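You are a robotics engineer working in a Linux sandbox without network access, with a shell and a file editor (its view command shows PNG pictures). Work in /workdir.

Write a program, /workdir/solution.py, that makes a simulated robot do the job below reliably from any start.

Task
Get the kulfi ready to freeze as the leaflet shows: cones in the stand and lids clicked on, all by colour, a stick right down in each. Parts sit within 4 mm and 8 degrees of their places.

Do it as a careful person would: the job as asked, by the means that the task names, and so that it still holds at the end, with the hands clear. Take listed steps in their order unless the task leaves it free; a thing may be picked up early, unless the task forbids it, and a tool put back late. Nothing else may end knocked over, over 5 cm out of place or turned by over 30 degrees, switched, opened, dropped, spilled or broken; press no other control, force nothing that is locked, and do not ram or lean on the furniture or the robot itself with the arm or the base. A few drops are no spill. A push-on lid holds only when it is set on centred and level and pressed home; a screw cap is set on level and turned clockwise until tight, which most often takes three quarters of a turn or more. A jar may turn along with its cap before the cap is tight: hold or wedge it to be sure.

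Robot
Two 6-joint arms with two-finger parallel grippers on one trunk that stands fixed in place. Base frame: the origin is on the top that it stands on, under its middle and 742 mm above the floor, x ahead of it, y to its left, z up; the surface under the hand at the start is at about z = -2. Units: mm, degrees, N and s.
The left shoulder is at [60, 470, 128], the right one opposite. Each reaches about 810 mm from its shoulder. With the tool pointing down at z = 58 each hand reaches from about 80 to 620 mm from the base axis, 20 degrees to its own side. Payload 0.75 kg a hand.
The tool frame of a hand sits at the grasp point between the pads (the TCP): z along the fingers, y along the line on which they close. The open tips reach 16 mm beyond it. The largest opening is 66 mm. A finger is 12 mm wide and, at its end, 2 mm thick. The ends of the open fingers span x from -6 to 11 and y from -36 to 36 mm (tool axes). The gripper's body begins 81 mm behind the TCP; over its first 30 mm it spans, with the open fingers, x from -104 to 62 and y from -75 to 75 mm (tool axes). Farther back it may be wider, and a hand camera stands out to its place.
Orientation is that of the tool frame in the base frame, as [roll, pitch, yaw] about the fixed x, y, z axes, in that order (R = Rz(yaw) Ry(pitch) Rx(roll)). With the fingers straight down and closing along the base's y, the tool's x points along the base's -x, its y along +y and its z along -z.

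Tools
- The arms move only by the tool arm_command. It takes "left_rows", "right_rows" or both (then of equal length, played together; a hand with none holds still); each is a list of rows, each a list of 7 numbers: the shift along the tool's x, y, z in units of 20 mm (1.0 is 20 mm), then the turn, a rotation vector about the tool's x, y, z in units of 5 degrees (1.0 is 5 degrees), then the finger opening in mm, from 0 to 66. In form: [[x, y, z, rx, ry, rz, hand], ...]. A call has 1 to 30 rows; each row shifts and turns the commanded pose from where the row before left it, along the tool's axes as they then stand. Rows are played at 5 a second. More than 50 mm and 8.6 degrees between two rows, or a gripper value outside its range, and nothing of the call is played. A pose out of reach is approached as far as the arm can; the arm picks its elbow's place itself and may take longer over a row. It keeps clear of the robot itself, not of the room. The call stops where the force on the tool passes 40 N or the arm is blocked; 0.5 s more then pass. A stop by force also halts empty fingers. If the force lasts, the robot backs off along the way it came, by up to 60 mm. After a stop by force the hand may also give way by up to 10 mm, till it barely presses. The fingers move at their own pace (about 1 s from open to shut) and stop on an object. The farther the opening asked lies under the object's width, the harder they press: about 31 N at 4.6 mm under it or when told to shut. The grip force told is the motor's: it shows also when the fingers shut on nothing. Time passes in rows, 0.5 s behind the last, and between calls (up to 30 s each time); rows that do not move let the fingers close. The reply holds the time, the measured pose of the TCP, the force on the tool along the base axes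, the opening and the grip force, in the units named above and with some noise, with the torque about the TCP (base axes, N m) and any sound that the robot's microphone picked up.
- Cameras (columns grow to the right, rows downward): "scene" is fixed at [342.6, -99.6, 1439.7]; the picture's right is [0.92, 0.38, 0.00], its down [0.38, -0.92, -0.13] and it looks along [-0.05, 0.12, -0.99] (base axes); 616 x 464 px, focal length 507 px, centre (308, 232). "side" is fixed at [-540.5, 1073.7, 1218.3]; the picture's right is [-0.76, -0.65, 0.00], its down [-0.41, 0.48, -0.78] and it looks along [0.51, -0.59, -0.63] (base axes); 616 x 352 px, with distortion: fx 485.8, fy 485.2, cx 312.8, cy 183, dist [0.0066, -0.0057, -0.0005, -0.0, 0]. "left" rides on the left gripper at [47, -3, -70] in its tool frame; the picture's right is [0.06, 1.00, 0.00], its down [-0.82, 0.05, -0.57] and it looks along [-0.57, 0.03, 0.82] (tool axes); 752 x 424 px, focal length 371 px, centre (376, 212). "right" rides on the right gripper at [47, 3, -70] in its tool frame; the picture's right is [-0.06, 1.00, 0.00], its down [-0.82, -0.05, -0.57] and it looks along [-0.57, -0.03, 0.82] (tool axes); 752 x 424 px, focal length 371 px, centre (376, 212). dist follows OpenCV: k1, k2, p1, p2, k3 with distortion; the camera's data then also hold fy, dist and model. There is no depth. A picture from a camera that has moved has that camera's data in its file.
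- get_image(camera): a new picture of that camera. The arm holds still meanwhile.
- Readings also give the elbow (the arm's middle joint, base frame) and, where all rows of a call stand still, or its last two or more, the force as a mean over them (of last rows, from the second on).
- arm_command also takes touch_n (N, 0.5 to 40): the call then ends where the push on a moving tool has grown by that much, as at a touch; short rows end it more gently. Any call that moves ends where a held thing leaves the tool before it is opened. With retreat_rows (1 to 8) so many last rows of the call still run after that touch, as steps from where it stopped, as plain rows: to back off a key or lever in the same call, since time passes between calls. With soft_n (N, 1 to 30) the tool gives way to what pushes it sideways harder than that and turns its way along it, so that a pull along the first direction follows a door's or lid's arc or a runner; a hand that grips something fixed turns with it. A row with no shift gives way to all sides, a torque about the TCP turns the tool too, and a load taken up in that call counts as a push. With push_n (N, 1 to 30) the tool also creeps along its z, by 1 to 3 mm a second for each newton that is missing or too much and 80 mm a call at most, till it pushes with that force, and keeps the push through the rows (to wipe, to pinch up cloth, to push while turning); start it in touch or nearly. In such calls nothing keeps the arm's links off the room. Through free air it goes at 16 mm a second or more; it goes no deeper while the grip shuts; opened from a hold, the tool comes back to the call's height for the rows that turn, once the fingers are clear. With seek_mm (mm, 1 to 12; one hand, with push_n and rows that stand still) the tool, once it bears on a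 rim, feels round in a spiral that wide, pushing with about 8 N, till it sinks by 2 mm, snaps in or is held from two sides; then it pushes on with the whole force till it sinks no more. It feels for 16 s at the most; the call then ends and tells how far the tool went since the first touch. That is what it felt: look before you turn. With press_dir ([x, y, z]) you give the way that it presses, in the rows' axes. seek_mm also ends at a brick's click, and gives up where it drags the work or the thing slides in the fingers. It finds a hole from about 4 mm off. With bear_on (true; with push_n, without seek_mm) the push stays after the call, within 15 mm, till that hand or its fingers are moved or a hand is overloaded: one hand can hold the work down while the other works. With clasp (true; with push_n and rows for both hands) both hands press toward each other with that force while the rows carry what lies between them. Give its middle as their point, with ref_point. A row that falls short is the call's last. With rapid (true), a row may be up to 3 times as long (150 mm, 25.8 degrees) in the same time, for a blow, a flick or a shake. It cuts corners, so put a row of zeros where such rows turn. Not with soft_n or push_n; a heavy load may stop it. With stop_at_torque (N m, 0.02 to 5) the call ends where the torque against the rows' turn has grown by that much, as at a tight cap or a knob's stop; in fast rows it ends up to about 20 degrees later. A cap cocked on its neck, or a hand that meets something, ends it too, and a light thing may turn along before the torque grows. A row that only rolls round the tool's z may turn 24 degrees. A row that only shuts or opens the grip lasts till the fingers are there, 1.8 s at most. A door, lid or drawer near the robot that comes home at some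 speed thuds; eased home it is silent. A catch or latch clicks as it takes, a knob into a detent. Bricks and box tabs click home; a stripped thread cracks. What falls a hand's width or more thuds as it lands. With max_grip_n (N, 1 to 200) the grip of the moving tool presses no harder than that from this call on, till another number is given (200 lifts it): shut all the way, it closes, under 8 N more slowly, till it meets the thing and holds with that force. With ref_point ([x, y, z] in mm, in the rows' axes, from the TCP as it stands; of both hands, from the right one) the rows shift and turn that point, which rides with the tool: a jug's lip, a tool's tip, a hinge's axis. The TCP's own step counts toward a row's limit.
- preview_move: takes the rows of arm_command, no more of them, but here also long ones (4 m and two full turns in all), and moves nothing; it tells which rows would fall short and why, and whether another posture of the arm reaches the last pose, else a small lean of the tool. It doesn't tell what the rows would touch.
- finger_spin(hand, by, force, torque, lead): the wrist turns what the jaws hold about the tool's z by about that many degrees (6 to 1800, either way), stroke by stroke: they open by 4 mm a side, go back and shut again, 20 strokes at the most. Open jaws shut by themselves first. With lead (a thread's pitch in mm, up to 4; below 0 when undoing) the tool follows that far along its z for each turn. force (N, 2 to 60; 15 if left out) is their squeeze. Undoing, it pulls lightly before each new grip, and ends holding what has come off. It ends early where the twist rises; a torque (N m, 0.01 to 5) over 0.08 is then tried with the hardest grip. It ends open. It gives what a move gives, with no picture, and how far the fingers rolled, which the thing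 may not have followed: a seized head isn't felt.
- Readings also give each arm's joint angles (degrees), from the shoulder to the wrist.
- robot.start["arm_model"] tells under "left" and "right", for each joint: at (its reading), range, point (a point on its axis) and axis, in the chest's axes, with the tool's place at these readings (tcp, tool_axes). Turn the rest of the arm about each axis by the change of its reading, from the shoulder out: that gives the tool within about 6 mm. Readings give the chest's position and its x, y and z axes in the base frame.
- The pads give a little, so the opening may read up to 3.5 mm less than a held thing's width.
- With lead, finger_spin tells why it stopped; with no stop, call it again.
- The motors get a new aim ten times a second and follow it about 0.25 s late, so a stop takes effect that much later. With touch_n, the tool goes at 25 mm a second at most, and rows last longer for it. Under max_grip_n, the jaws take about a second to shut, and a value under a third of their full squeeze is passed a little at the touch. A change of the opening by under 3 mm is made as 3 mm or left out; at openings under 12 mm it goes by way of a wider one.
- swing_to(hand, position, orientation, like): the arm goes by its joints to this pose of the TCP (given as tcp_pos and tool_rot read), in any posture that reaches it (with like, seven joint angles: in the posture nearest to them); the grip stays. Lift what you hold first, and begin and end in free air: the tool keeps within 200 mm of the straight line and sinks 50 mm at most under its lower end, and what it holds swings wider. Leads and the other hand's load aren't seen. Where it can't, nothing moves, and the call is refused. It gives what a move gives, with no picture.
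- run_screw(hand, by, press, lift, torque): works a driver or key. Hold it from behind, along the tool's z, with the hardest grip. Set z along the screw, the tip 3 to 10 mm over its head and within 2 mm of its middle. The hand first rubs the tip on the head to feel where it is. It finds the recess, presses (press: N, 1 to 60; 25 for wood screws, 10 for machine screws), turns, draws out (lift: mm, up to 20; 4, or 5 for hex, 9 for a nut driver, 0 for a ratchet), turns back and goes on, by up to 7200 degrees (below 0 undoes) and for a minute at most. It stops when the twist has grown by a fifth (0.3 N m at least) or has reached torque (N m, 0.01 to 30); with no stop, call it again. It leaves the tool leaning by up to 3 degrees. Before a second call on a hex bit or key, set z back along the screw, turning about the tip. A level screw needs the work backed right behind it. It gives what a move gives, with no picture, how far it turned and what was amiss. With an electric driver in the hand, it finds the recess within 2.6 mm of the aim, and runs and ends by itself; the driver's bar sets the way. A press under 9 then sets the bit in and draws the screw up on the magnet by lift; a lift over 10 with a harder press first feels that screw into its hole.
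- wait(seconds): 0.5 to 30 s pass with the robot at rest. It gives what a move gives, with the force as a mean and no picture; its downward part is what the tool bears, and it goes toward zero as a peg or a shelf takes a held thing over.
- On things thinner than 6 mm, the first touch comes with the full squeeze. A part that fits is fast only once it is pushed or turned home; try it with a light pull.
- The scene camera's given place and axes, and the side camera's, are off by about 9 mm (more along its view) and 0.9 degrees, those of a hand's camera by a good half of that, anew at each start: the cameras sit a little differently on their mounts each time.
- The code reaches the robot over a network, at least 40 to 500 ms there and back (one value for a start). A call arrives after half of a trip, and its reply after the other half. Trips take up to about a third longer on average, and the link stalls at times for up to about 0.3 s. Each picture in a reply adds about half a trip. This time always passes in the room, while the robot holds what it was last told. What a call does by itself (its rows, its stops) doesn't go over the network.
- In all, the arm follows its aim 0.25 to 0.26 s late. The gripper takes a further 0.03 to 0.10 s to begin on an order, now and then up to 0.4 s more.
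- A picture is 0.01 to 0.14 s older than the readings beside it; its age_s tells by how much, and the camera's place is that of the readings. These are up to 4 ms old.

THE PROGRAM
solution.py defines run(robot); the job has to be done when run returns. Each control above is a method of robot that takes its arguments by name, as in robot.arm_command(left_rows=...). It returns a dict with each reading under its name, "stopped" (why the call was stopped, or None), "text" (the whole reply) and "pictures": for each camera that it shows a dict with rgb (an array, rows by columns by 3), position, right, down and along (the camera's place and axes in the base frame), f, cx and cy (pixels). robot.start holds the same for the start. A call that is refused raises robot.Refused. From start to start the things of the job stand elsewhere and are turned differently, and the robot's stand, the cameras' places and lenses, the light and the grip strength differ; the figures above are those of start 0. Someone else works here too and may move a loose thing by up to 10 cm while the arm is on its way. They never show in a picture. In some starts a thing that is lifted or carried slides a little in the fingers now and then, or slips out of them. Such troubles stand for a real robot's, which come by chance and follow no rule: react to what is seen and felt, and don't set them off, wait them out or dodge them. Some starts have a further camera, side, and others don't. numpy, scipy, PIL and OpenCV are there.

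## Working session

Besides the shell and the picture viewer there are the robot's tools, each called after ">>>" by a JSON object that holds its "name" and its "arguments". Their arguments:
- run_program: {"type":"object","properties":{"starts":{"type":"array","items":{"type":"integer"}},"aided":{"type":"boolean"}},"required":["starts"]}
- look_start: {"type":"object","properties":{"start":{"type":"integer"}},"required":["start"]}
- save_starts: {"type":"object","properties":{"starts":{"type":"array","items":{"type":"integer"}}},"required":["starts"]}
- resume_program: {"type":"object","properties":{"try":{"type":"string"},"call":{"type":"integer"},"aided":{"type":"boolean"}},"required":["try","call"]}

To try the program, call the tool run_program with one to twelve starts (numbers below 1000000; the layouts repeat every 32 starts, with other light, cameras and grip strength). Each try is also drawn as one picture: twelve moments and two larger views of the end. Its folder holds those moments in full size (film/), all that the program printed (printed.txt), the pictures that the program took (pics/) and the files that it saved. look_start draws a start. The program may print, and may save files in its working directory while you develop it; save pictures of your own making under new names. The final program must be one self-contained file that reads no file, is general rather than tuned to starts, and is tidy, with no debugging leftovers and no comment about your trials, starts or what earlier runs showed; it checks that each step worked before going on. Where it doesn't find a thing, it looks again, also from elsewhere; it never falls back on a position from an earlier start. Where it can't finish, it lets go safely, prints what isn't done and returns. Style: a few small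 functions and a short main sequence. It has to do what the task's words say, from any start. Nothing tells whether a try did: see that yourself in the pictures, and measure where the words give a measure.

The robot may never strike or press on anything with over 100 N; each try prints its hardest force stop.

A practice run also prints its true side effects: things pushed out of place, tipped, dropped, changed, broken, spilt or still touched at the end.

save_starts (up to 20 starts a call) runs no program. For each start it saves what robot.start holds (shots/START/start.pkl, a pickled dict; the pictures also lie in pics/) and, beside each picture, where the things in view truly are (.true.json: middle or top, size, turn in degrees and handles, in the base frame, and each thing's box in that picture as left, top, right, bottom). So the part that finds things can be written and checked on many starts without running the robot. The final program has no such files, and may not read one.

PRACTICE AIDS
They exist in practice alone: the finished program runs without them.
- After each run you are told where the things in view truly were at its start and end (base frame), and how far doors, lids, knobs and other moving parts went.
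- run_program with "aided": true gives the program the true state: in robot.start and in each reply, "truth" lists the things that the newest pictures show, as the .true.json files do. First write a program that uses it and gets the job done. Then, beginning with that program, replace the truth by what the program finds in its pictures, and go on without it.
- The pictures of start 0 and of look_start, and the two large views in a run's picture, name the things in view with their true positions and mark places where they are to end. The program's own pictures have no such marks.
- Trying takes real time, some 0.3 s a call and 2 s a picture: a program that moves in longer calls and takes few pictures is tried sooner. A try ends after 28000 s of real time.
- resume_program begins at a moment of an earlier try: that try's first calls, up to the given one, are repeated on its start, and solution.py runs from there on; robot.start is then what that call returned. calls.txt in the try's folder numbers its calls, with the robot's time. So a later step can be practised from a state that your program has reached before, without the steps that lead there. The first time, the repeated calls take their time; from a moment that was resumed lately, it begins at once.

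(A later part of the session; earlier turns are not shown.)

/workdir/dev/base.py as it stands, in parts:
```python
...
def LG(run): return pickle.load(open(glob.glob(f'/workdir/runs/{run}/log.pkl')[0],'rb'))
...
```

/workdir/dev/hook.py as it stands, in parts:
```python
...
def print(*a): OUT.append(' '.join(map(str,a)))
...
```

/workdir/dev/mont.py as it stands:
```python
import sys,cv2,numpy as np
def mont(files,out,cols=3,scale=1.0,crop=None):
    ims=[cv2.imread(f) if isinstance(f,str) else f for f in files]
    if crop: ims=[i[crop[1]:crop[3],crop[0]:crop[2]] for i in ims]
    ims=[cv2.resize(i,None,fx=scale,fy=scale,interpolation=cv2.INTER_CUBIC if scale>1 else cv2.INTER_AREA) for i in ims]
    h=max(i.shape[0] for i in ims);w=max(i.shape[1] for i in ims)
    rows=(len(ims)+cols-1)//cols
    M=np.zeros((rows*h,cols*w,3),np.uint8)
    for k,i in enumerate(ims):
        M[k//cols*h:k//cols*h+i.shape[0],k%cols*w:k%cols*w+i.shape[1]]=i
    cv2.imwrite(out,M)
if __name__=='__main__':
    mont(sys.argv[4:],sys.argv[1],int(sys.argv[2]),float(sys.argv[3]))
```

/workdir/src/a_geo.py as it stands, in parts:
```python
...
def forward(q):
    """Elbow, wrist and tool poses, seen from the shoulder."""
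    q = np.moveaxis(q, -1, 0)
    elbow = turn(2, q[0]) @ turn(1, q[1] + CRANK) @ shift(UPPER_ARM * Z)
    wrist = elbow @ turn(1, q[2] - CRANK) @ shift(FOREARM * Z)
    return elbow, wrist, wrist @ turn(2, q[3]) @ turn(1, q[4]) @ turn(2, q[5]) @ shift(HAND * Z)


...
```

```bash
cd /workdir && cat dev/x2.py dev/hook.py dev/base.py dev/show.py dev/prof.py
```

```text
def tr(t):
    T=[x for x in ROBOT.truth if x['name'].endswith(t.kind)];c=apply(t.pose,Z*bulk(t.kind)[1]/2)
    if not T: return 'no truth'
    x=min(T,key=lambda x:norm(apply(W,x['centre'])-c));return f"d{(apply(W,x['centre'])-c).round(1)} tilt {x['tilt']}/{lean(t.pose):.0f} rel{(apply(inv(ROOM.stand.pose)@W,x['centre'])-HOLES[t.colour]).round(1)}"
def pick(a,t):
    a.opening=GAPE[t.kind];lying=lean(t.pose)>45
    if lying:
        Ts=along(t.pose[:3,2],t.pose[:3,3])@shift(4*Z)@holds('cone',np.array([84,-84,84,-84]),np.array([0,0,180,180]));c=a.cost(a.joints(Ts),62,[t]);T=Ts[c.argmin()];c=c.min();tilt=84
    else: T,tilt,c=choose_grasp(a,t)
    a.travel(a.joints(T@shift(-60*Z)));f=refind(t,[a.look()],12,np.r_[5,5,2,3,3,3] if t.kind!='stick' else np.r_[5,5,1,.3,.3,0])
    say(t.kind,t.colour,'tilt',tilt,'cost',round(c),a.q.round(),f and (round(f.support,2),(f.middle-t.middle).round(1)))
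    if f: g=GRIP_AT[t.kind]*Z;T=shift(apply(f.pose,g)-apply(t.pose,g))@T;t.pose=f.pose
    a.slide(T@shift(-28*Z),14);a.slide(T,8);a.slide(T)
    a.grip(0);a.held,a.hold=t,inv(a.tool)@t.pose;w=a.width;t.sunk=0
    a.slide(shift((85 if lying else 50)*Z)@a.tool);print('   w',w,a.width,a.reply[a.hand+'_grasp_force'],tr(t))
    if lying:
        for n in (12,8,5,3,2,1):
            a.grip(0,max_grip_n=n);a.grip(0);v=a.look();x=TRUTH[t.colour+' kulfi cone'];print('   pivot',n,a.width,a.reply[a.hand+'_grasp_force'],x['tilt'],x['centre'])
            if x['tilt']<30: break
        a.grip(0,max_grip_n=200)
        F=search([replace(t,pose=a.tool@shift(8*Z)@turn(1,k)@shift(-8*Z)@a.hold) for k in range(-90,91,5)],[v],t.middle,10);print('   ',[(round(f.support,2),round(lean(f.pose))) for f in F])
        a.hold=inv(a.tool)@F[0].pose
def put(a,t,below):
    room=a.room;kind=t.kind;G=place_of(room,kind,t.colour)
    if kind!='cone': G[:2,3]=below.middle[:2]
    P=G@turn(2,np.arange(0,360,5))@inv(a.hold);mates=[o for o in room.things if o.colour==t.colour and o.sunk]
    a.held=None;c=a.cost(a.joints(P),GAPE[kind]-8,mates+[t])+a.cost(a.joints(shift((HOVER[kind]+15)*Z)@P),None,[t]);a.held=t
    P=P[c.argmin()];H=shift(HOVER[kind]*Z)@P
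    a.go_best(a.joints(shift(20*Z)@H@shift([[0,65,0],[0,-65,0]])),0);v=a.look();f=refind(t,[v],10,LOOSE,.2)
    print('   over',round(c.min()),a.q.round(),a.width,tr(t),f and (round(f.support,2),to_step(inv(t.pose)@f.pose).round(1)))
    if f and kind!='stick': a.hold=inv(a.tool)@f.pose
    if below:
        b=refind(below,[v],10,np.r_[5,5,2,1,1,0],.3);print('   below',b and (round(b.support,2),(b.middle-below.middle).round(1)))
        if b: G[:2,3]=b.middle[:2]
    Q=G@turn(2,np.arange(0,360,1))@inv(a.hold);P=Q[norm(to_step(inv(P)@Q)).argmin()];H=shift(HOVER[kind]*Z)@P
    a.slide(shift(10*Z)@H,14);a.slide(H);a.slide(H);a.look()
    a.slide(P,4 if kind=='lid' else 6);print('   down',(a.tool[:3,3]-P[:3,3]).round(1),a.reply[a.hand+'_force'],tr(t))
    if kind=='lid':
        aim=a.aim.copy();q=a.q.copy();J=np.array([(forward(q+d)[2][2,3]-forward(q)[2][2,3])/.01 for d in np.eye(6)*.01])*57.3/1000
        for F in (8,16,24,32,0):
            new=aim+np.degrees(-F*J/[43,265,227,78,37,10]);a.send(np.array([a.aim,(a.aim+new)/2,new,new,new]));a.aim=new
            snd=[l for l in a.reply['text'].split('\n') if 'sound' in l.lower() or 'click' in l]
            print('   F',F,(a.tool[:3,3]-P[:3,3]).round(1),a.reply[a.hand+'_force'],snd)
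    a.grip(GAPE[kind]-6);a.held=None;t.pose=G;t.sunk=dict(cone=55,lid=.01,stick=90)[kind]
    a.slide(a.tool@shift(-60*Z));v=a.look();f=refind(t,[v],10,LOOSE,.3);say('  done',tr(t),f and (round(f.support,2),(f.middle-t.middle).round(1)))
    if f and kind!='stick': t.pose=f.pose
def run(robot):
    global W,ROOM
    ROOM=room=Room();L,R=Arm(robot,'left',room),Arm(robot,'right',room);L.other,R.other=R,L
    R.travel(PARK);room.stand=spot_stand(L)
    calibrate(L,[40,40,20,8]);survey(L,['cone']);L.travel(PARK)
    calibrate(R,[0,0,0,0]);survey(R,['lid','stick']);R.travel(PARK);room.surveyed=True
    t=TRUTH['kulfi stand'];W=room.stand.pose@inv(shift([*t['centre'][:2],t['foot_top_z'][1]])@turn(2,t['yaw']))
    say(*[f'{t.colour[:2]}{t.support:.2f}' for t in room.things])
    for st,n in((.02,1),(.1,1),(.4,1),(.02,10),(.1,10),(1,10)):
        E=[]
        for i in range(8):
            q=R.q;new=R.aim+np.outer(np.arange(n+1),[st*.3,0,0,0,0,st]);R.send(new);E.append((R.q-q-(new[-1]-new[0]))[[0,3,4,5]])
        print('noise',st,n,np.std(E[2:],0))
    D={(t.kind,t.colour):t for t in room.things}
    for a,kind,under in((L,'cone',0),(R,'lid','cone'),(R,'stick','lid')):
        for t in sorted([t for t in room.things if t.kind==kind],key=lambda t:(lean(t.pose)<45,-norm(place_of(room,kind,t.colour)[:3,3]-a.shoulder))):
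            pick(a,t);put(a,t,D.get((under,t.colour)))
        a.opening=66;a.travel(PARK)


# ======== development hooks
import pickle, time, traceback
np.set_printoptions(precision=2,suppress=True,linewidth=220,legacy="1.25")
import builtins
OUT=[]
def print(*a): OUT.append(' '.join(map(str,a)))
LOG=[];TRUTH={}
class Rec:
    def __init__(s,robot): s.r=robot;s.start=robot.start;s.Refused=robot.Refused;s.n=0;s.truth=robot.start.get('truth');s.clock=0;s.up(robot.start)
    def up(s,r):
        s.clock=r.get('clock',s.clock)
        if r.get('truth'):
            s.truth=r['truth']
            for t in r['truth']: TRUTH[t['name']]=t
    def __getattr__(s,name):
        def f(**kw):
            r=getattr(s.r,name)(**kw);s.n+=1;s.up(r)
            LOG.append(dict(n=s.n,name=name,kw=kw,r={k:v for k,v in r.items() if k!='pictures'}))
            return r
        return f
def say(*a): print(f'[{ROBOT.n} {ROBOT.clock:.0f}s]',*a)
_look=Arm.look
def look(self,*a,**k):
    v=_look(self,*a,**k);v.n=ROBOT.n
    LOG[-1].update(h=self.hand,camera=v.camera,tool=self.tool,opening=self.width,q=self.q,f=v.f,jpg=cv2.imencode('.png',v.rgb)[1],other=(self.other.tool,self.other.width),
        things=[(t.kind,t.colour,t.pose.copy()) for t in self.room.things],stand=self.room.stand and self.room.stand.pose.copy(),where=[f.name for f in traceback.extract_stack()[-5:-1]])
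    return v
Arm.look=look
_send=Arm.send
def send(self,aims,*a,**k):
    q0=self.q;i=len(LOG)
    try: return _send(self,aims,*a,**k)
    finally:
        if len(LOG)>i: LOG[-1].update(h=self.hand,q0=q0,aims=aims,q=self.q,tool=self.tool,where=[f.name for f in traceback.extract_stack()[-5:-1]])
Arm.send=send
_fit=fit
FITS=[]
def fit(thing,views,*a,**k):
    t=_fit(thing,views,*a,**k);FITS.append(([getattr(v,'n',0) for v in views],t.kind,t.colour,t.pose.copy(),t.support,thing.pose.copy()));return t
_run=run
def run(robot):
    global ROBOT
    ROBOT=Rec(robot);t0=time.time()
    try: _run(ROBOT)
    except Exception: print(traceback.format_exc()[-900:])
    finally:
        pickle.dump((LOG,FITS),open('log.pkl','wb'));say('cpu',round(time.process_time()),'real',round(time.time()-t0))
        open('out.txt','w').write('\n'.join(OUT)+'\n');builtins.print('\n'.join(OUT)[-160:])
import sys,pickle,glob,time;sys.path.insert(0,'/workdir/dev')
import numpy as np
np.set_printoptions(precision=2,suppress=True,linewidth=200)
from mont import mont
for f in sorted(glob.glob('/workdir/src/[a-y]_*.py')): exec(compile(open(f).read(),f,'exec'))
RUNS=[f'007_start{s}' for s in (1,3,7,10,19,21)]
def lv(run): return pickle.load(open(f'/workdir/dev/vw/{run}.pkl','rb'))
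def V(e): return View(e['pic'],e['camera'],e['tool'],e['opening'])
def tpose(t):
    k=t['name'].split()[-1]
    if k=='stand': return shift([*t['centre'][:2],t['foot_top_z'][1]])@turn(2,t['yaw'])
    return shift(np.array(t['centre'])-Z*t['size'][2]/2)
def crop(v,things,half=60,scale=4,at=None):
    c=v.project(apply(things[0].pose,outline(things[0].kind,apply(inv(things[0].pose),v.eye))[:,:3])) if at is None else v.project(np.array([at]))
    c=np.round((c.min(0)+c.max(0))/2)-half
    im=cv2.warpAffine(v.rgb[...,::-1].copy(),np.array([[scale,0,-c[0]*scale],[0,scale,-c[1]*scale]],float),(int(2*half*scale),)*2,flags=cv2.INTER_CUBIC)
    for t in things:
        for p in (v.project(apply(t.pose,outline(t.kind,apply(inv(t.pose),v.eye))[:,:3]))-c)*scale:
            if np.abs(p).max()<1e4: cv2.circle(im,tuple(np.int32(np.round(p))),1,(255,0,255) if t.colour not in('pink',) else (255,0,0),-1)
    return im
def LG(run): return pickle.load(open(glob.glob(f'/workdir/runs/{run}/log.pkl')[0],'rb'))
def VW(e): return View(dict(rgb=cv2.imdecode(e['jpg'],1),f=e['f'],cx=376,cy=212),e['camera'],e['tool'],e['opening'])
"""show.py run n1 n2 ... : pictures with the best fits made in them"""
from base import *
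L,F=LG(sys.argv[1]);P=[e for e in L if 'jpg' in e];out=[];scale=.7;cols=3;plain=False;sel=[]
for a in sys.argv[2:]:
    if a[0]=='s': scale=float(a[1:]);cols=int(2.2/scale)
    elif a=='plain': plain=True
    elif '-' in a: lo,hi=map(int,a.split('-'));sel+=[e for e in P if lo<=e['n']<=hi]
    else: sel.append(min(P,key=lambda e:abs(e['n']-int(a))))
for e in sel:
    v=VW(e);im=cv2.resize(v.rgb[...,::-1],None,fx=scale,fy=scale,interpolation=cv2.INTER_AREA if scale<1 else cv2.INTER_CUBIC)
    for kind in [] if plain else list(PROFILES)+['stand']:
      for t in distinct([Thing(k,c,p,s) for ns,k,c,p,s,_ in F if e['n'] in ns and k==kind],25)[:7]:
        px=v.project(v.expect(t)[0])*scale
        for p in px:
            if np.abs(p).max()<1e4: cv2.circle(im,tuple(np.int32(np.round(p))),int(scale>1),(255,0,255) if kind!='cone' else (0,0,255),-1)
        cv2.putText(im,f'{t.support:.2f}',tuple(np.int32(np.clip(px.max(0),15,im.shape[1::-1])-[30,3])),0,.45,(0,255,255),1)
    cv2.putText(im,f"{e['n']} {e['h'][0]} {' '.join(e['where'][-2:])}",(4,im.shape[0]-6),0,.5,(0,255,0),1);out.append(im)
mont(out,'/tmp/m.png',min(cols,len(out)))
from base import *
def refine(kind,obs,reach=2,holes=None):
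    """obs: list of (thing, view)"""
    PF=np.array(PROFILES[kind],float);P0=PF[:,:2];rows=[];res=[]
    for t,v in obs:
        pts,px,n,_=v.match(t,reach,0);loc=apply(inv(t.pose),pts);r=norm(loc[:,:2])
        e=((px-v.project(pts))*n).sum(1)
        jr=((v.project(apply(t.pose,loc+unit(loc*[1,1,0])*.1))-v.project(pts))*n).sum(1)*10;jz=((v.project(apply(t.pose,loc+.1*Z))-v.project(pts))*n).sum(1)*10
        for k in range(len(e)):
            dd=norm(P0-[r[k],loc[k,2]]);row=np.zeros_like(P0)
            if dd.min()<1e-3: row[dd.argmin()]=jr[k],jz[k]
            else:
                i=np.argmin(dd[:-1]+dd[1:]-norm(np.diff(P0,axis=0)));w=dd[i+1]/(dd[i]+dd[i+1]);row[i,0]=w*jr[k];row[i+1,0]=(1-w)*jr[k]
            rows.append(row.ravel());res.append(e[k])
    J=np.array(rows);e=np.array(res)
    zs=[z for z in np.unique(P0[:,1]) if 0!=z<P0[:,1].max()]
    B=np.array([np.c_[np.eye(len(P0))[i],0*P0[:,0]].ravel() for i in range(len(P0))]+[np.c_[0*P0[:,0],P0[:,1]==z].ravel() for z in zs]).T
    J=J@B;x=np.zeros(J.shape[1])
    for _ in range(6):
        w=1/(1+((e-J@x)/.7)**2);x=np.linalg.solve(J.T*w@J+np.eye(len(x))*3,J.T*w@e)
    PF[:,:2]+=(B@x).reshape(-1,2);PROFILES[kind]=PF
    return np.median(np.abs(e))
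```

```bash
cd /workdir && cat runs/011_start3/out.txt | cut -c1-260; cat dev/mock.py
```

```text
[105 212s] or0.62 br0.76 bl0.54 pi0.76 gr0.68 br0.85 pi0.83 gr0.81 bl0.71 or0.74 br0.76 pi0.76 bl0.72 gr0.84 or0.85
noise 0.02 1 [0. 0. 0. 0.]
noise 0.1 1 [0.4  0.13 0.02 0.49]
noise 0.4 1 [0.08 0.11 0.09 0.24]
noise 0.02 10 [0.2  0.11 0.   0.38]
noise 0.1 10 [0.46 0.35 0.04 0.39]
noise 1 10 [0.7  0.28 0.05 0.82]
[155 302s] cone blue tilt 84 cost 5 [-12.  25.  86.   3.  71. -52.] (0.51, array([-1. ,  1.5,  1. ]))
   w 38.0 38.0 24.4 d[-3.1  2.7  0.8] tilt 84/85 rel[-336.5  -15.7   47. ]
   pivot 12 38.0 12.5 84 [482.0, 369.0, 91.0]
   pivot 8 38.2 7.4 84 [482.0, 369.0, 91.0]
   pivot 5 38.4 5.4 74 [482.0, 369.0, 86.0]
   pivot 3 38.4 2.4 7 [497.0, 383.0, 67.0]
    [(0.34, 4)]
   over 23 [ -57.   25.   69.    1.   83. -137.] 37.5 d[-0.6  3.3 10.6] tilt 5/1 rel[  9.3 -65.8  81. ] (0.35, array([ 0.7,  1.3,  0.9,  0.2, -0.9, -0. ]))
   down [-0.3 -0.9 -0.9] [3.4, -2.4, 2.7] d[-0.2  3.5  9.4] tilt 4/0 rel[-2.1 -1.3  0. ]
[183 338s]   done d[-0.6  2.4  5.5] tilt 4/0 rel[-2.1 -1.3 -3. ] (0.55, array([0.1, 0.5, 1.4]))
[185 344s] cone orange tilt -25 cost 52 [-44.   1. 110.   4.  44.  -2.] (0.78, array([-1.9,  0.1,  0.5]))
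   w 38.4 38.4 25.0 d[-0.1 -0.2 -0.8] tilt 0/2 rel[-269.6  -36.8   46. ]
   over 33 [-70.  48.  34.   5.  74.  -4.] 38.4 d[-1.1 -1.4 -0.5] tilt 1/1 rel[ 43.9 -46.5  67. ] (0.67, array([ 0.5, -0.4, -0.5, -0.4, -1.4, -1.8]))
   down [ 1.1 -2.3  4.5] [2.8, -6.2, 12.9] d[-2.6  3.3  0.9] tilt 7/1 rel[-0.2 -1.4 -3. ]
[200 368s]   done d[-2.3  2.6  4.5] tilt 2/0 rel[-1.8 -3.  -4. ] (0.77, array([-1.5,  1.5,  4.4]))
[202 373s] cone green tilt 15 cost 43 [-33. -22. 129.   1.  87.   2.] (0.84, array([-1.1, -0.9, -1.4]))
   w 39.1 39.1 25.1 d[-2.   0.9  1.2] tilt 1/1 rel[-338.8 -299.1   47. ]
   over 31 [ -63.   36.   52.   -2.   80. -157.] 39.1 d[-1.6  2.3  1.6] tilt 2/1 rel[ 24.6 -61.5  66. ] (0.82, array([ 0.1,  0.2, -0.3,  0.6, -0.6, -0. ]))
   down [ 0.3 -2.3  2.9] [4.1, -8.0, 10.8] d[-2.2  3.1  1.6] tilt 2/1 rel[ 0.1 -2.  -4. ]
[217 398s]   done d[-3.   1.5  4.5] tilt 0/0 rel[-0.5 -3.3 -4. ] (0.7, array([0.1, 0.3, 2. ]))
[220 406s] cone brown tilt -10 cost 34 [-56.  -6. 114.  -1.  61.  19.] (0.78, array([-0.5,  0.6,  2.6]))
   w 38.9 38.9 24.8 d[-3.1  0.9 -0. ] tilt 1/2 rel[-194.3 -115.5   47. ]
   over 42 [-72.  37.  51.   1.  84.   8.] 38.9 d[-3.   1.   0.4] tilt 1/1 rel[ 31.1 -59.2  70. ] (0.55, array([-0.4, -0.7, -1.5, -0.7, -1.1, -6.3]))
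   down [ 0.4 -0.7  2.7] [1.5, -4.1, 9.8] d[-2.   0.2  1.8] tilt 1/0 rel[ 0.9 -1.5 -4. ]
[235 430s]   done d[-2.7  0.6  4.5] tilt 0/0 rel[ 0.2 -2.7 -4. ] (0.73, array([-0.6,  0.6,  3.9]))
[237 434s] cone pink tilt 0 cost 28 [-39.  -5. 111.   3.  74.  53.] (0.69, array([-0.2, -1.4, -1.9]))
   w 38.6 38.6 24.9 d[-2.8 -0.2  0.5] tilt 0/2 rel[-236.4  -90.4   47. ]
   over 28 [-54.  27.  67.   2.  88. -28.] 38.6 d[-1.2  1.   1.3] tilt 1/1 rel[-65.7   4.6  72. ] (0.55, array([-1.8,  0.8,  0.7,  0. ,  0.6,  0.1]))
   down [-1.2 -0.9  4. ] [2.7, -7.2, 15.0] d[-0.1  1.3  0.5] tilt 1/0 rel[-0.1 -1.4 -4. ]
[252 457s]   done d[-1.3  1.5  4.5] tilt 0/0 rel[-1.  -1.7 -4. ] (0.68, array([-0.1,  0.7,  4.1]))
[255 468s] lid blue tilt 20 cost 24 [ 46.  13. 108.   3.  83.   9.] (0.88, array([-0.5, -0.1,  2.3]))
   w 43.7 43.7 24.2 d[-2.7  3.  -2. ] tilt 0/1 rel[330.8 -60.6  17. ]
   over 16 [  52.   35.   62.   -6.   65. -153.] 43.7 d[-3.8 -0.5 -0.7] tilt 1/1 rel[46.5 41.8 65. ] (0.56, array([-2.2, -0.1, -1.1, -2.4,  5.1, -0. ]))
   below (0.38, array([ 0.6,  2. , -0. ]))
   down [ 3.8  2.  17.2] [4.1, 5.5, 18.3] d[-4.2  0.8  1.7] tilt 5/2 rel[-5.2 -1.2 52. ]
   F 8 [ 3.9  0.7 16.5] [4.5, 4.4, 21.7] []
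.py", line 767, in run
    try: _run(ROBOT)
         ~~~~^^^^^^^
  File "solution.py", line 720, in run
    pick(a,t);put(a,t,D.get((under,t.colour)))
              ~~~^^^^^^^^^^^^^^^^^^^^^^^^^^^^^
  File "solution.py", line 698, in put
    new=aim+np.degrees(-F*J/[43,265,227,78,37,10]);a.send(np.array([a.aim,(a.aim+new)/2,new,new,new]));a.aim=new
                                                   ~~~~~~^^^^^^^^^^^^^^^^^^^^^^^^^^^^^^^^^^^^^^^^^^^^^
  File "solution.py", line 755, in send
    try: return _send(self,aims,*a,**k)
                ~~~~~^^^^^^^^^^^^^^^^^^
  File "solution.py", line 483, in send
    raise Trouble(f"the {self.hand} arm was stopped: {self.reply['stopped']}")
<run_path>.Trouble: the right arm was stopped: stopped in row 4 (right hand): the force on the tool passed its limit at 40 N (the readings are from after the stop); the commanded pose is now the measured one

[270 494s] cpu 34 real 521
"""crude kinematic stand-in for the simulator"""
import sys,json,pickle,os
sys.path.insert(0,'/workdir');import solution as S
from solution import *
RGB=dict(blue=(50,100,220),pink=(240,110,160),green=(60,180,65),brown=(140,80,50),orange=(245,135,55))
LAY=json.load(open('/workdir/dev/layouts.json'))
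class Mock:
    class Refused(Exception): pass
    def __init__(s,n):
        rng=s.rng=np.random.default_rng(n);st=pickle.load(open(f'/workdir/shots/{n}/start.pkl','rb'));s.t=0;s.things=[];s.held={};s.C={};s.w={};s.mount={};s.worst=(99,);s.pics=0
        T=LAY[str(n)];t=[t for t in T if t['name']=='kulfi stand'][0];s.stand=shift([*t['centre'][:2],t['foot_top_z'][1]])@turn(2,t['yaw']);s.z=t['foot_top_z'][0]
        for t in T:
            k=t['name'].split()[-1]
            if k in('cone','lid'):
                c=np.array(t['centre']);az=heading(c-[370,310*np.sign(c[1]),0])+rng.uniform(-50,50)
                s.things.append(Thing(k,t['name'].split()[0],shift(c)@turn(2,az)@turn(1,t['tilt'])@shift(-Z*t['size'][2]/2)))
        K=sorted([t for t in T if t['name']=='kulfi stick'],key=lambda t:t['centre'][0]);d=turn(2,K[0]['yaw']+90)[:3,0]
        for i in range(5):
            p=np.r_[K[0]['centre'][:2],s.z+10]+d*50*i;s.things+=[Thing('stick',None,shift(p)),Thing('sleeve',None,shift(p))]
        s.board=shift(p-d*100)@turn(2,K[0]['yaw']+90)
        for k,sg in(('cone',1),('lid',-1)):
            for c in HUES:
                while not any(t.kind==k and t.colour==c for t in s.things):
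                    p=np.r_[rng.uniform(180,450),sg*rng.uniform(200,330),s.z]
                    if min(norm((t.pose[:3,3]-p)[:2]) for t in s.things)>70 and norm(p-s.stand[:3,3])>170: s.things.append(Thing(k,c,shift(p)))
        for h in('left','right'):
            r,p,y=st[h+'_tool_rot'];s.C[h]=shift(st[h+'_tcp_pos'])@turn(2,y)@turn(1,p)@turn(0,r);s.w[h]=66.;P=st['pictures'][h]
            c=shift(P['position']);c[:3,:3]=np.c_[P['right'],P['down'],P['along']];s.mount[h]=to_pose(to_step(inv(s.C[h])@c))
        s.sh={h:shift([60,470*g,128]) for h,g in(('left',1),('right',-1))}
        s.q={h:inverse(inv(s.sh[h])@s.C[h]) for h in s.C};s.C={h:s.sh[h]@forward(s.q[h]-DROOP)[2] for h in s.C}
        s.start=dict(s.reply(),pictures=st['pictures'])
    def T(s,h): return s.sh[h]@forward(s.q[h])[2]
    def truth(s):
        return [dict(name='kulfi stand',centre=(s.stand[:3,3]-27*Z).tolist(),yaw=heading(s.stand[:3,0]),tilt=0,foot_top_z=[s.z,s.z+54])]+[dict(name=(t.colour+' ' if t.colour else '')+'kulfi '+t.kind,centre=apply(t.pose,Z*bulk(t.kind)[1]/2).round().tolist(),tilt=round(lean(t.pose)),yaw=0) for t in s.things if t.kind!='sleeve']
    def reply(s,text=''):
        r=dict(stopped=None,text=text,clock=s.t,truth=s.truth())
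        for h in s.q:
            T=s.T(h);r.update({h+'_tcp_pos':T[:3,3].round(1).tolist(),h+'_tool_rot':Rotation.from_matrix(T[:3,:3]).as_euler('xyz',degrees=True).round(1).tolist(),h+'_grip_width':s.w[h],h+'_force':[0,0,0],h+'_wrist_torque':[0,0,0],h+'_grasp_force':0})
        return r
    def arm_command(s,left_rows=None,right_rows=None,**kw):
        h,rows=('left',left_rows) if left_rows else ('right',right_rows)
        if not 0<len(rows)<=30: raise s.Refused('rows')
        for r in np.array(rows,float):
            if norm(r[:3])>2.5 or norm(r[3:6])>1.72 or not 0<=r[6]<=66 or not np.isfinite(r).all(): raise s.Refused(str(r))
            s.C[h]=s.C[h]@to_pose(r[:6]*[20,20,20,5,5,5]);a=inverse(inv(s.sh[h])@s.C[h])+DROOP;s.q[h]=np.clip(s.q[h],a-friction(a),a+friction(a));s.t+=.2;T=s.T(h)
            if h in s.held:
                t,g=s.held[h];t.pose=T@g
                if r[6]>s.w[h]: del s.held[h];s.drop(t)
            if h not in s.held:
                for t in s.things:
                    l=apply(inv(t.pose)@T,8*Z);R,H=bulk(t.kind)
                    if t.kind!='sleeve' and norm(l[:2])<7 and 0<l[2]<H and r[6]<2*R-2<s.w[h]: s.held[h]=t,inv(T)@t.pose;s.w[h]=2*R-2;break
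                else: s.w[h]=r[6]
        s.t+=.7;return s.reply()
    def drop(s,t):
        l=apply(inv(s.stand),t.pose[:3,3]);c=min(HOLES,key=lambda c:norm((HOLES[c]-l)[:2]));d=norm((HOLES[c]-l)[:2])
        if d<dict(cone=7,lid=3,stick=5)[t.kind] and lean(t.pose)<15: t.pose=s.stand@shift(HOLES[c]+Z*getattr(S,'SEAT',dict(cone=-51,lid=22,stick=-45))[t.kind])
        else: print('MOCK drop',t.kind,t.colour,round(d,1),round(lean(t.pose)));t.pose=shift([*t.pose[:2,3],s.z]) if lean(t.pose)<20 else t.pose
    def get_image(s,camera):
        h=camera;C=s.T(h)@s.mount[h];eye=C[:3,3];im=np.full((424,752,3),(110,118,110),np.uint8);s.pics+=1
        def poly(P,col):
            l=(P-eye)@C[:3,:3]
            if l[:,2].min()>5: cv2.fillConvexPoly(big,cv2.convexHull(np.int32(((l[:,:2]/l[:,2:]*370.8+[376,212])*3-.5)*16)),[int(c) for c in col],8,4)
        big=cv2.resize(im,None,fx=3,fy=3)
        poly(apply(s.board,[[-140,-30,0],[140,-30,0],[140,200,0],[-140,200,0]]),(215,170,115))
        F=[];plate=s.stand[2,3]-1.5
        for t in s.things+[Thing('ring',c,s.stand@shift(p)) for c,p in HOLES.items()]:
            pr=np.array(PROFILES[t.kind],float);o=turn(2,np.arange(0,361,10))[:,:3,0];e=apply(inv(t.pose),eye);inside=(np.abs(apply(inv(s.stand),t.pose[:3,3])[:2])<[115,75]).all()
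            for i in range(t.kind in('ring','sleeve'),len(pr)-1):
                (r0,z0,_),(r1,z1,_)=pr[i:i+2];low=(plate+(45 if t.kind=='stick' else 0) if inside else s.z+42 if t.kind=='stick' and lean(t.pose)<9 else -99)-t.pose[2,3]
                if t.kind in('cone','stick'):
                    if max(z0,z1)<low: continue
                    if z0<low: r0,z0=np.interp(low,[z0,z1],[r0,r1]),low
                A=o*r0+Z*z0;B=o*r1+Z*z1;n=unit(unit(o[1:]+o[:-1])*(z1-z0)-Z*(r1-r0));col=np.array((225,185,115) if t.kind in('stick','sleeve') else RGB[t.colour] if t.kind!='cone' or i==2 else (200,200,200) if i<5 else (220,215,190) if t.colour=='blue' else RGB[t.colour])
                for j in np.flatnonzero(((e-A[:-1])*n).sum(1)>0):
                    P=apply(t.pose,[A[j],A[j+1],B[j+1],B[j]]);F.append((norm(apply(t.pose,Z*bulk(t.kind)[1])-eye)+300*(t.kind=='ring'),-int(z1>=z0),-i,P,col*(.7+.3*(t.pose[2,:3]@n[j]))*(.7 if z1<z0 else 1)))
        poly(apply(s.stand,[[-115,-75,-1.5],[115,-75,-1.5],[115,75,-1.5],[-115,75,-1.5]]),(190,185,180))
        for f in sorted(F,key=lambda f:(-f[0],-f[1],-f[2])): poly(*f[3:])
        for g in s.q:
            for sd in(-1,1): poly(apply(s.T(g),[[x,sd*(s.w[g]/2+y),z] for z,th in((16,2),(-40,24)) for x in(-6,6) for y in(1,th)]),(25,22,20))
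        s.t+=.3;rgb=np.uint8(np.clip(cv2.resize(big,(752,424),interpolation=cv2.INTER_AREA)+s.rng.normal(0,1.5,im.shape),0,255))
        return dict(stopped=None,text='',truth=s.truth(),pictures={h:dict(rgb=rgb,f=370.8,cx=376,cy=212,position=eye,right=C[:3,0],down=C[:3,1],along=C[:3,2])})
if __name__=='__main__':
    for n in sys.argv[1:]:
        os.makedirs(f'/workdir/runs/mock_start{n}',exist_ok=True);os.chdir(f'/workdir/runs/mock_start{n}')
        m=Mock(int(n));S.run(m)
        done=sum(min(norm((apply(inv(m.stand),t.pose[:3,3])-h)[:2]) for h in HOLES.values())<1 for t in m.things)
        print('MOCK',n,'placed',done,'pics',m.pics,'t',round(m.t))
```

View /workdir/start0/pics/000_scene.png

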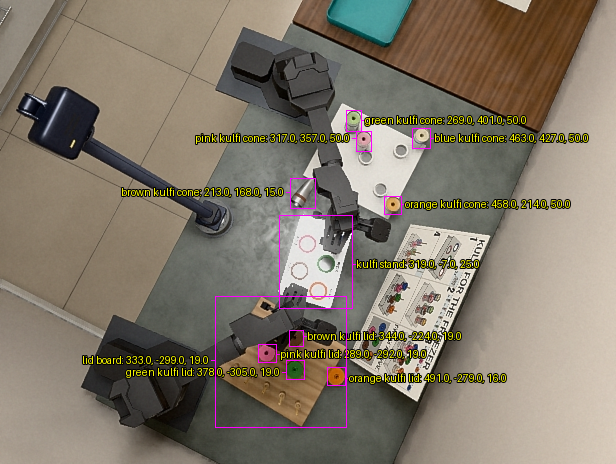

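```bash
cd /workdir && python dev/show.py 011_start3 150-290 s.5 plain
```

```text
(no output)
```

View /tmp/m.png

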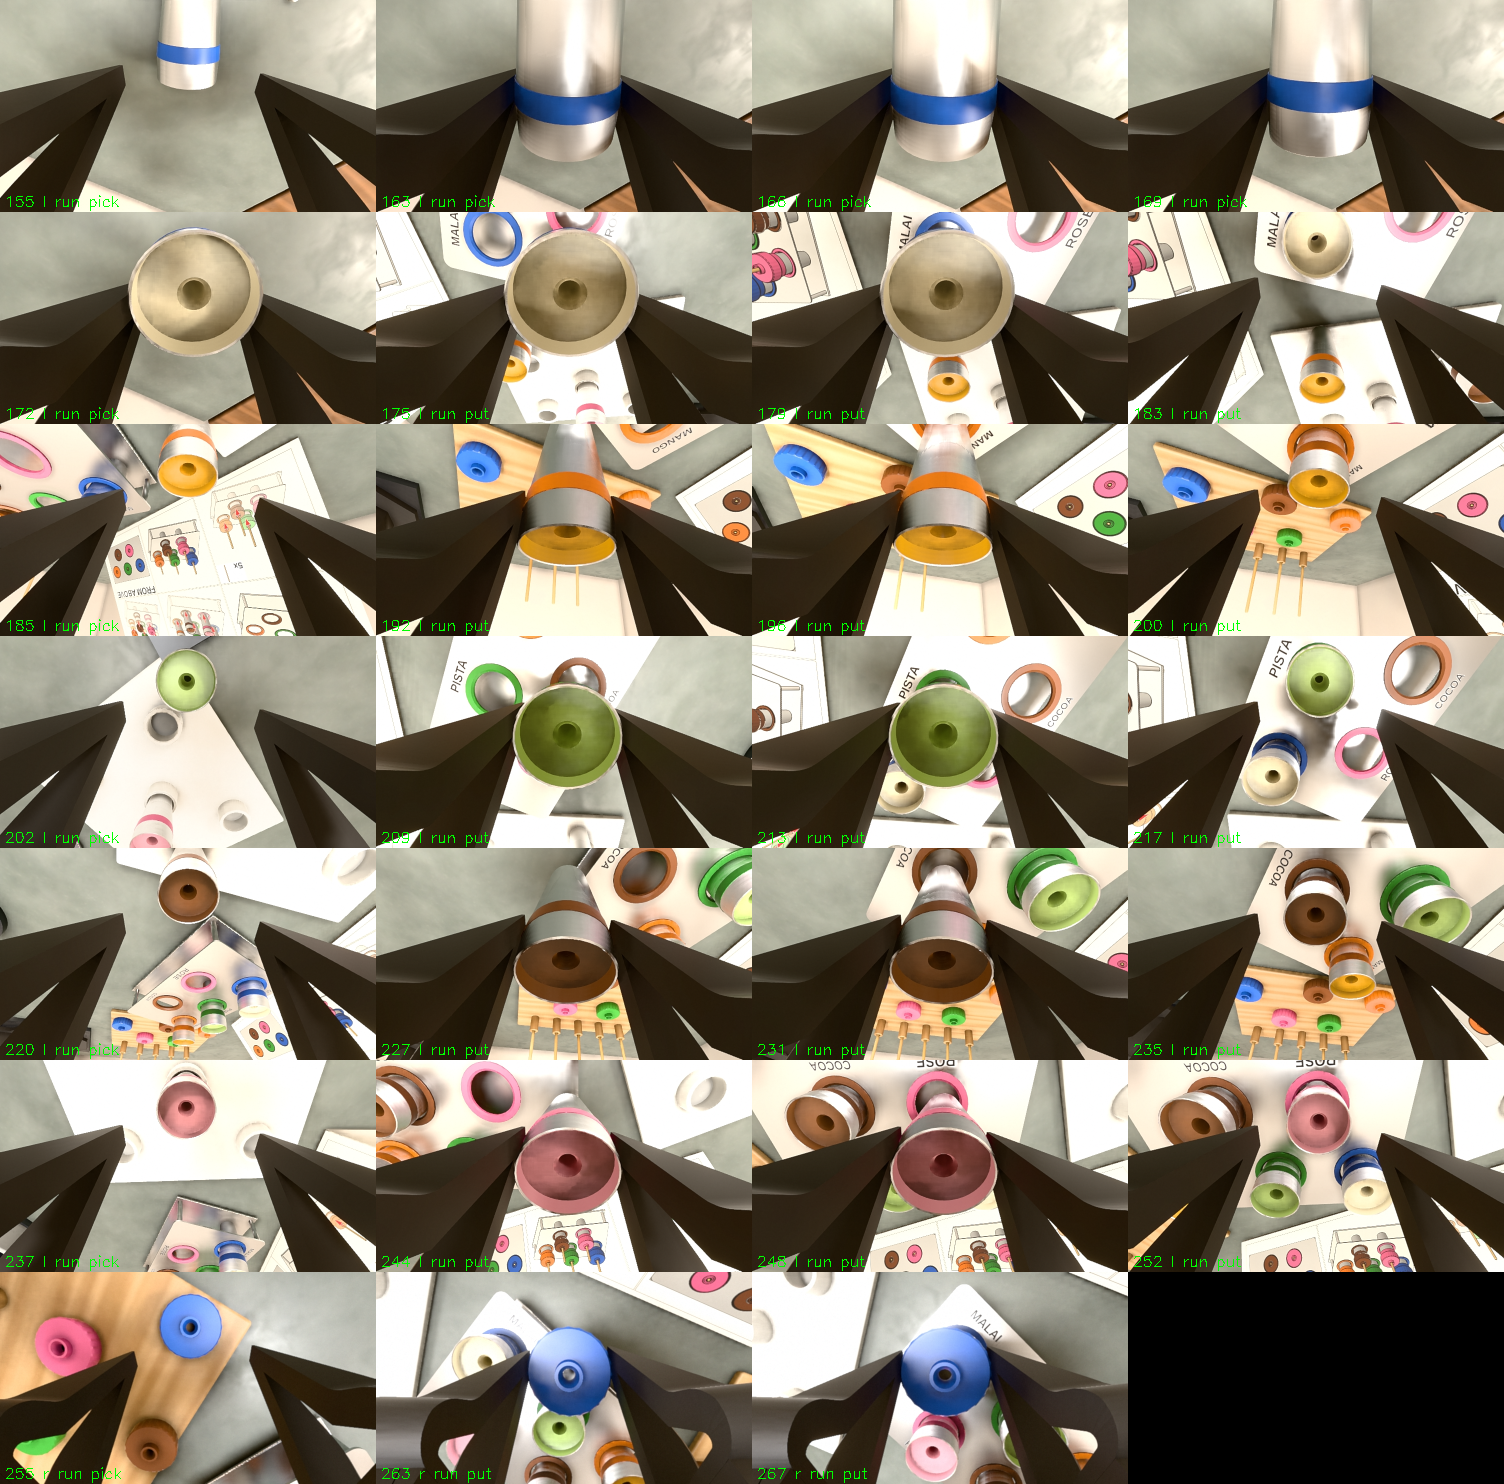

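```bash
cd /workdir && cat > dev/k1.py <<'E'
from base import *
def jac(q):
    T=forward(q)[2];J=[]
    for d in np.eye(6)*.01:
        U=forward(q+d)[2];J.append(np.r_[(U[:3,3]-T[:3,3])/1000,Rotation.from_matrix(U[:3,:3]@T[:3,:3].T).as_rotvec()]/np.radians(.01))
    return np.array(J)
if __name__=='__main__':
    L,F=LG('011_start3')
    for e in L:
        if 'aims' in e and (e['n'] in range(193,200) or e['n'] in range(246,252) or e['n']>262):
            h=e['h'];r=e['r'];w=np.r_[r[h+'_force'],r[h+'_wrist_torque']]
            print(e['n'],'aim-q',e['aims'][-1]-e['q'],'tau',-jac(e['q'])@w,w,r.get(h+'_mean force'),e['tool'][:3,3])
    print(L[-1]['r']['text']);print([t for t in L[-1]['r']['truth'] if 'blue' in t['name']])
E
python dev/k1.py; cat runs/011_start3/calls.txt | tail -3 | cut -c1-600; ls runs/011_start3
```

```text
193 aim-q [ 0.16 -1.32  1.17 -0.6  -0.86  0.05] tau [ 0.41 -3.62 -5.43  0.13 -4.48  0.  ] [-11.    20.1   -6.1   -0.16  -0.14   0.02] None [ 347.77 -107.32  133.52]
194 aim-q [ 0.05 -3.42 -0.45 -0.16  0.13  0.04] tau [-0.34  0.97  4.42 -0.18  4.44  0.  ] [ 11.6  -21.8    1.4    0.21   0.04   0.03] None [ 346.27 -106.79  118.37]
195 aim-q [ 0.04 -1.78 -1.07 -0.08  0.42  0.12] tau [ 0.28 -3.2  -1.58  0.18  0.04  0.02] [ 0.3  -1.5  -5.3  -0.22 -0.02 -0.02] None [ 345.45 -106.11  135.62]
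197 aim-q [-0.02  0.84  0.4   0.05 -0.27 -0.07] tau [ 0.16  8.39  6.11 -0.06  2.04 -0.01] [ 2.8  -6.2  12.9   0.28  0.06  0.03] None [ 346.88 -108.53   76.01]
198 aim-q [-0.04  0.65 -0.41  0.15 -0.16 -0.14] tau [ 0.18  3.    2.47 -0.05  0.96 -0.06] [ 1.7  -3.9   4.6   0.21  0.02 -0.03] [2.5, -4.9, 5.64] [ 346.6  -108.33   73.32]
199 aim-q [ 0.16 -1.57 -0.67  0.02  0.32 -0.03] tau [0.1  1.03 4.22 0.09 3.49 0.04] [  7.8  -15.8    1.3   -0.2   -0.02   0.01] None [334.56 -83.91 127.1 ]
246 aim-q [-0.01 -2.65  0.3  -0.16 -0.18  0.35] tau [-0.04  0.56  4.26 -0.12  3.68  0.04] [ 10.   -16.8    1.6    0.2    0.08   0.05] None [321.08  19.05 130.76]
247 aim-q [ 0.23 -1.47 -0.7  -0.29 -0.07  0.52] tau [-0.35 -2.39 -1.01 -0.11  0.48  0.04] [ 1.2  -0.8  -5.   -0.15 -0.12  0.03] None [318.52  23.44 136.23]
249 aim-q [ 0.15  0.79  0.41  0.02 -1.13  0.18] tau [0.59 7.88 6.01 0.14 1.15 0.1 ] [ 2.7  -7.2  15.    0.23  0.16  0.11] None [318.98  20.49  74.94]
250 aim-q [ 0.03  0.61 -0.68  0.14  0.26 -0.5 ] tau [ 0.    2.48  2.24 -0.14  0.61 -0.02] [ 2.1  -3.5   4.7   0.19  0.02 -0.01] [2.14, -4.34, 5.7] [319.41  20.8   71.77]
251 aim-q [-0.01 -1.62 -1.61  0.05  0.58 -0.07] tau [-0.06 -2.37 -1.15 -0.06  0.31  0.02] [ 0.4  -0.5  -4.9  -0.09 -0.15  0.01] None [318.55  21.77 128.6 ]
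264 aim-q [ 0.03  0.01 -0.09  0.14 -0.26  0.36] tau [-0.04 -2.25 -4.78 -0.   -3.66  0.01] [-10.7  -15.9   -3.4    0.13  -0.15   0.  ] None [392.81  41.69 110.91]
265 aim-q [-0.25 -2.18 -0.36  0.16 -0.03  0.06] tau [-0.33  1.    4.28 -0.1   3.62  0.01] [10.7  16.9   1.1  -0.17  0.18  0.02] None [393.07  41.32 101.49]
266 aim-q [-0.22 -1.87 -0.67  0.28 -0.12 -0.04] tau [ 0.35 -0.25  1.96  0.18  1.94 -0.01] [ 6.9   9.4  -0.5  -0.23  0.07 -0.04] None [392.59  40.32 105.39]
268 aim-q [ 0.08  1.84  0.65  0.35 -0.42  0.13] tau [ 0.26 11.01  7.75  0.45  2.11  0.04] [ 4.1   5.5  18.3  -0.52  0.02 -0.07] None [397.17  42.66 100.88]
269 aim-q [0.09 1.97 0.16 0.39 0.6  0.38] tau [ 0.77 13.62  9.4   0.75  2.76  0.12] [ 4.5   4.4  21.7  -0.11 -0.36  0.  ] [3.27, 4.74, 22.04] [397.27  41.38 100.18]
270 aim-q [0.08 3.25 0.54 0.45 1.63 0.94] tau [ 0.19  3.02  3.32  0.14  1.64 -0.01] [ 4.8   6.6   4.9  -0.21  0.09 -0.03] [7.66, 12.16, 32.32] [396.87  40.79 100.29]
clock: 494.4
left_tcp_pos: [187.8, 473.4, 302.7]
left_tool_rot: [-178.6, 16.4, -179.5]
left_force: [-0.5, -1.7, -2.1]
left_mean force: [3.25, -0.69, 5.59]
left_wrist_torque: [0.01, -0.01, 0.06]
left_grip_width: 65.5
left_grasp_force: 0.1
left_joint angles: [-6.2, -51.4, 0.0, 115.2, 3.0, 100.0, -4.9]
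left_elbow: [-136.2, 449.0, 362.1]
right_tcp_pos: [404.3, 37.6, 98.1]
right_tool_rot: [-171.4, -18.6, 25.4]
right_force: [4.8, 6.6, 4.9]
right_mean force: [7.66, 12.16, 32.32]
right_wrist_torque: [-0.21, 0.09, -0.03]
right_grip_width: 47.4
right_grasp_force: 25.3
right_joint angles: [56.5, 42.0, 0.0, 53.0, -2.3, 64.6, -149.7]
right_elbow: [195.1, -266.1, 311.0]
right joints allow a turn about the tool's z of: [320.0, -20.0]
chest position: [-0.0, -0.0, 128.1]
chest axes: [[1.0, 0.0, 0.0001], [0.0, 1.0, 0.0], [-0.0001, 0.0, 1.0]]
stops so far: 1, the hardest at 40 N
stopped in row 4 (right hand): the force on the tool passed its limit at 40 N (the readings are from after the stop); the commanded pose is now the measured one
[{'name': 'blue kulfi cone', 'centre': [398.0, 43.0, 40.0], 'size': [41.0, 39.0, 85.0], 'yaw': -44.0, 'tilt': 3, 'foot_top_z': [-3.0, 84.0]}, {'name': 'blue kulfi lid', 'centre': [399.0, 46.0, 95.0], 'size': [49.0, 49.0, 22.0], 'yaw': 146.0, 'tilt': 5, 'foot_top_z': [82.0, 109.0]}]
268 491.4 s arm_command
269 492.9 s arm_command
270 494.4 s arm_command
calls.txt
film
film.png
log.pkl
out.txt
pics
printed.txt
solution.py
```

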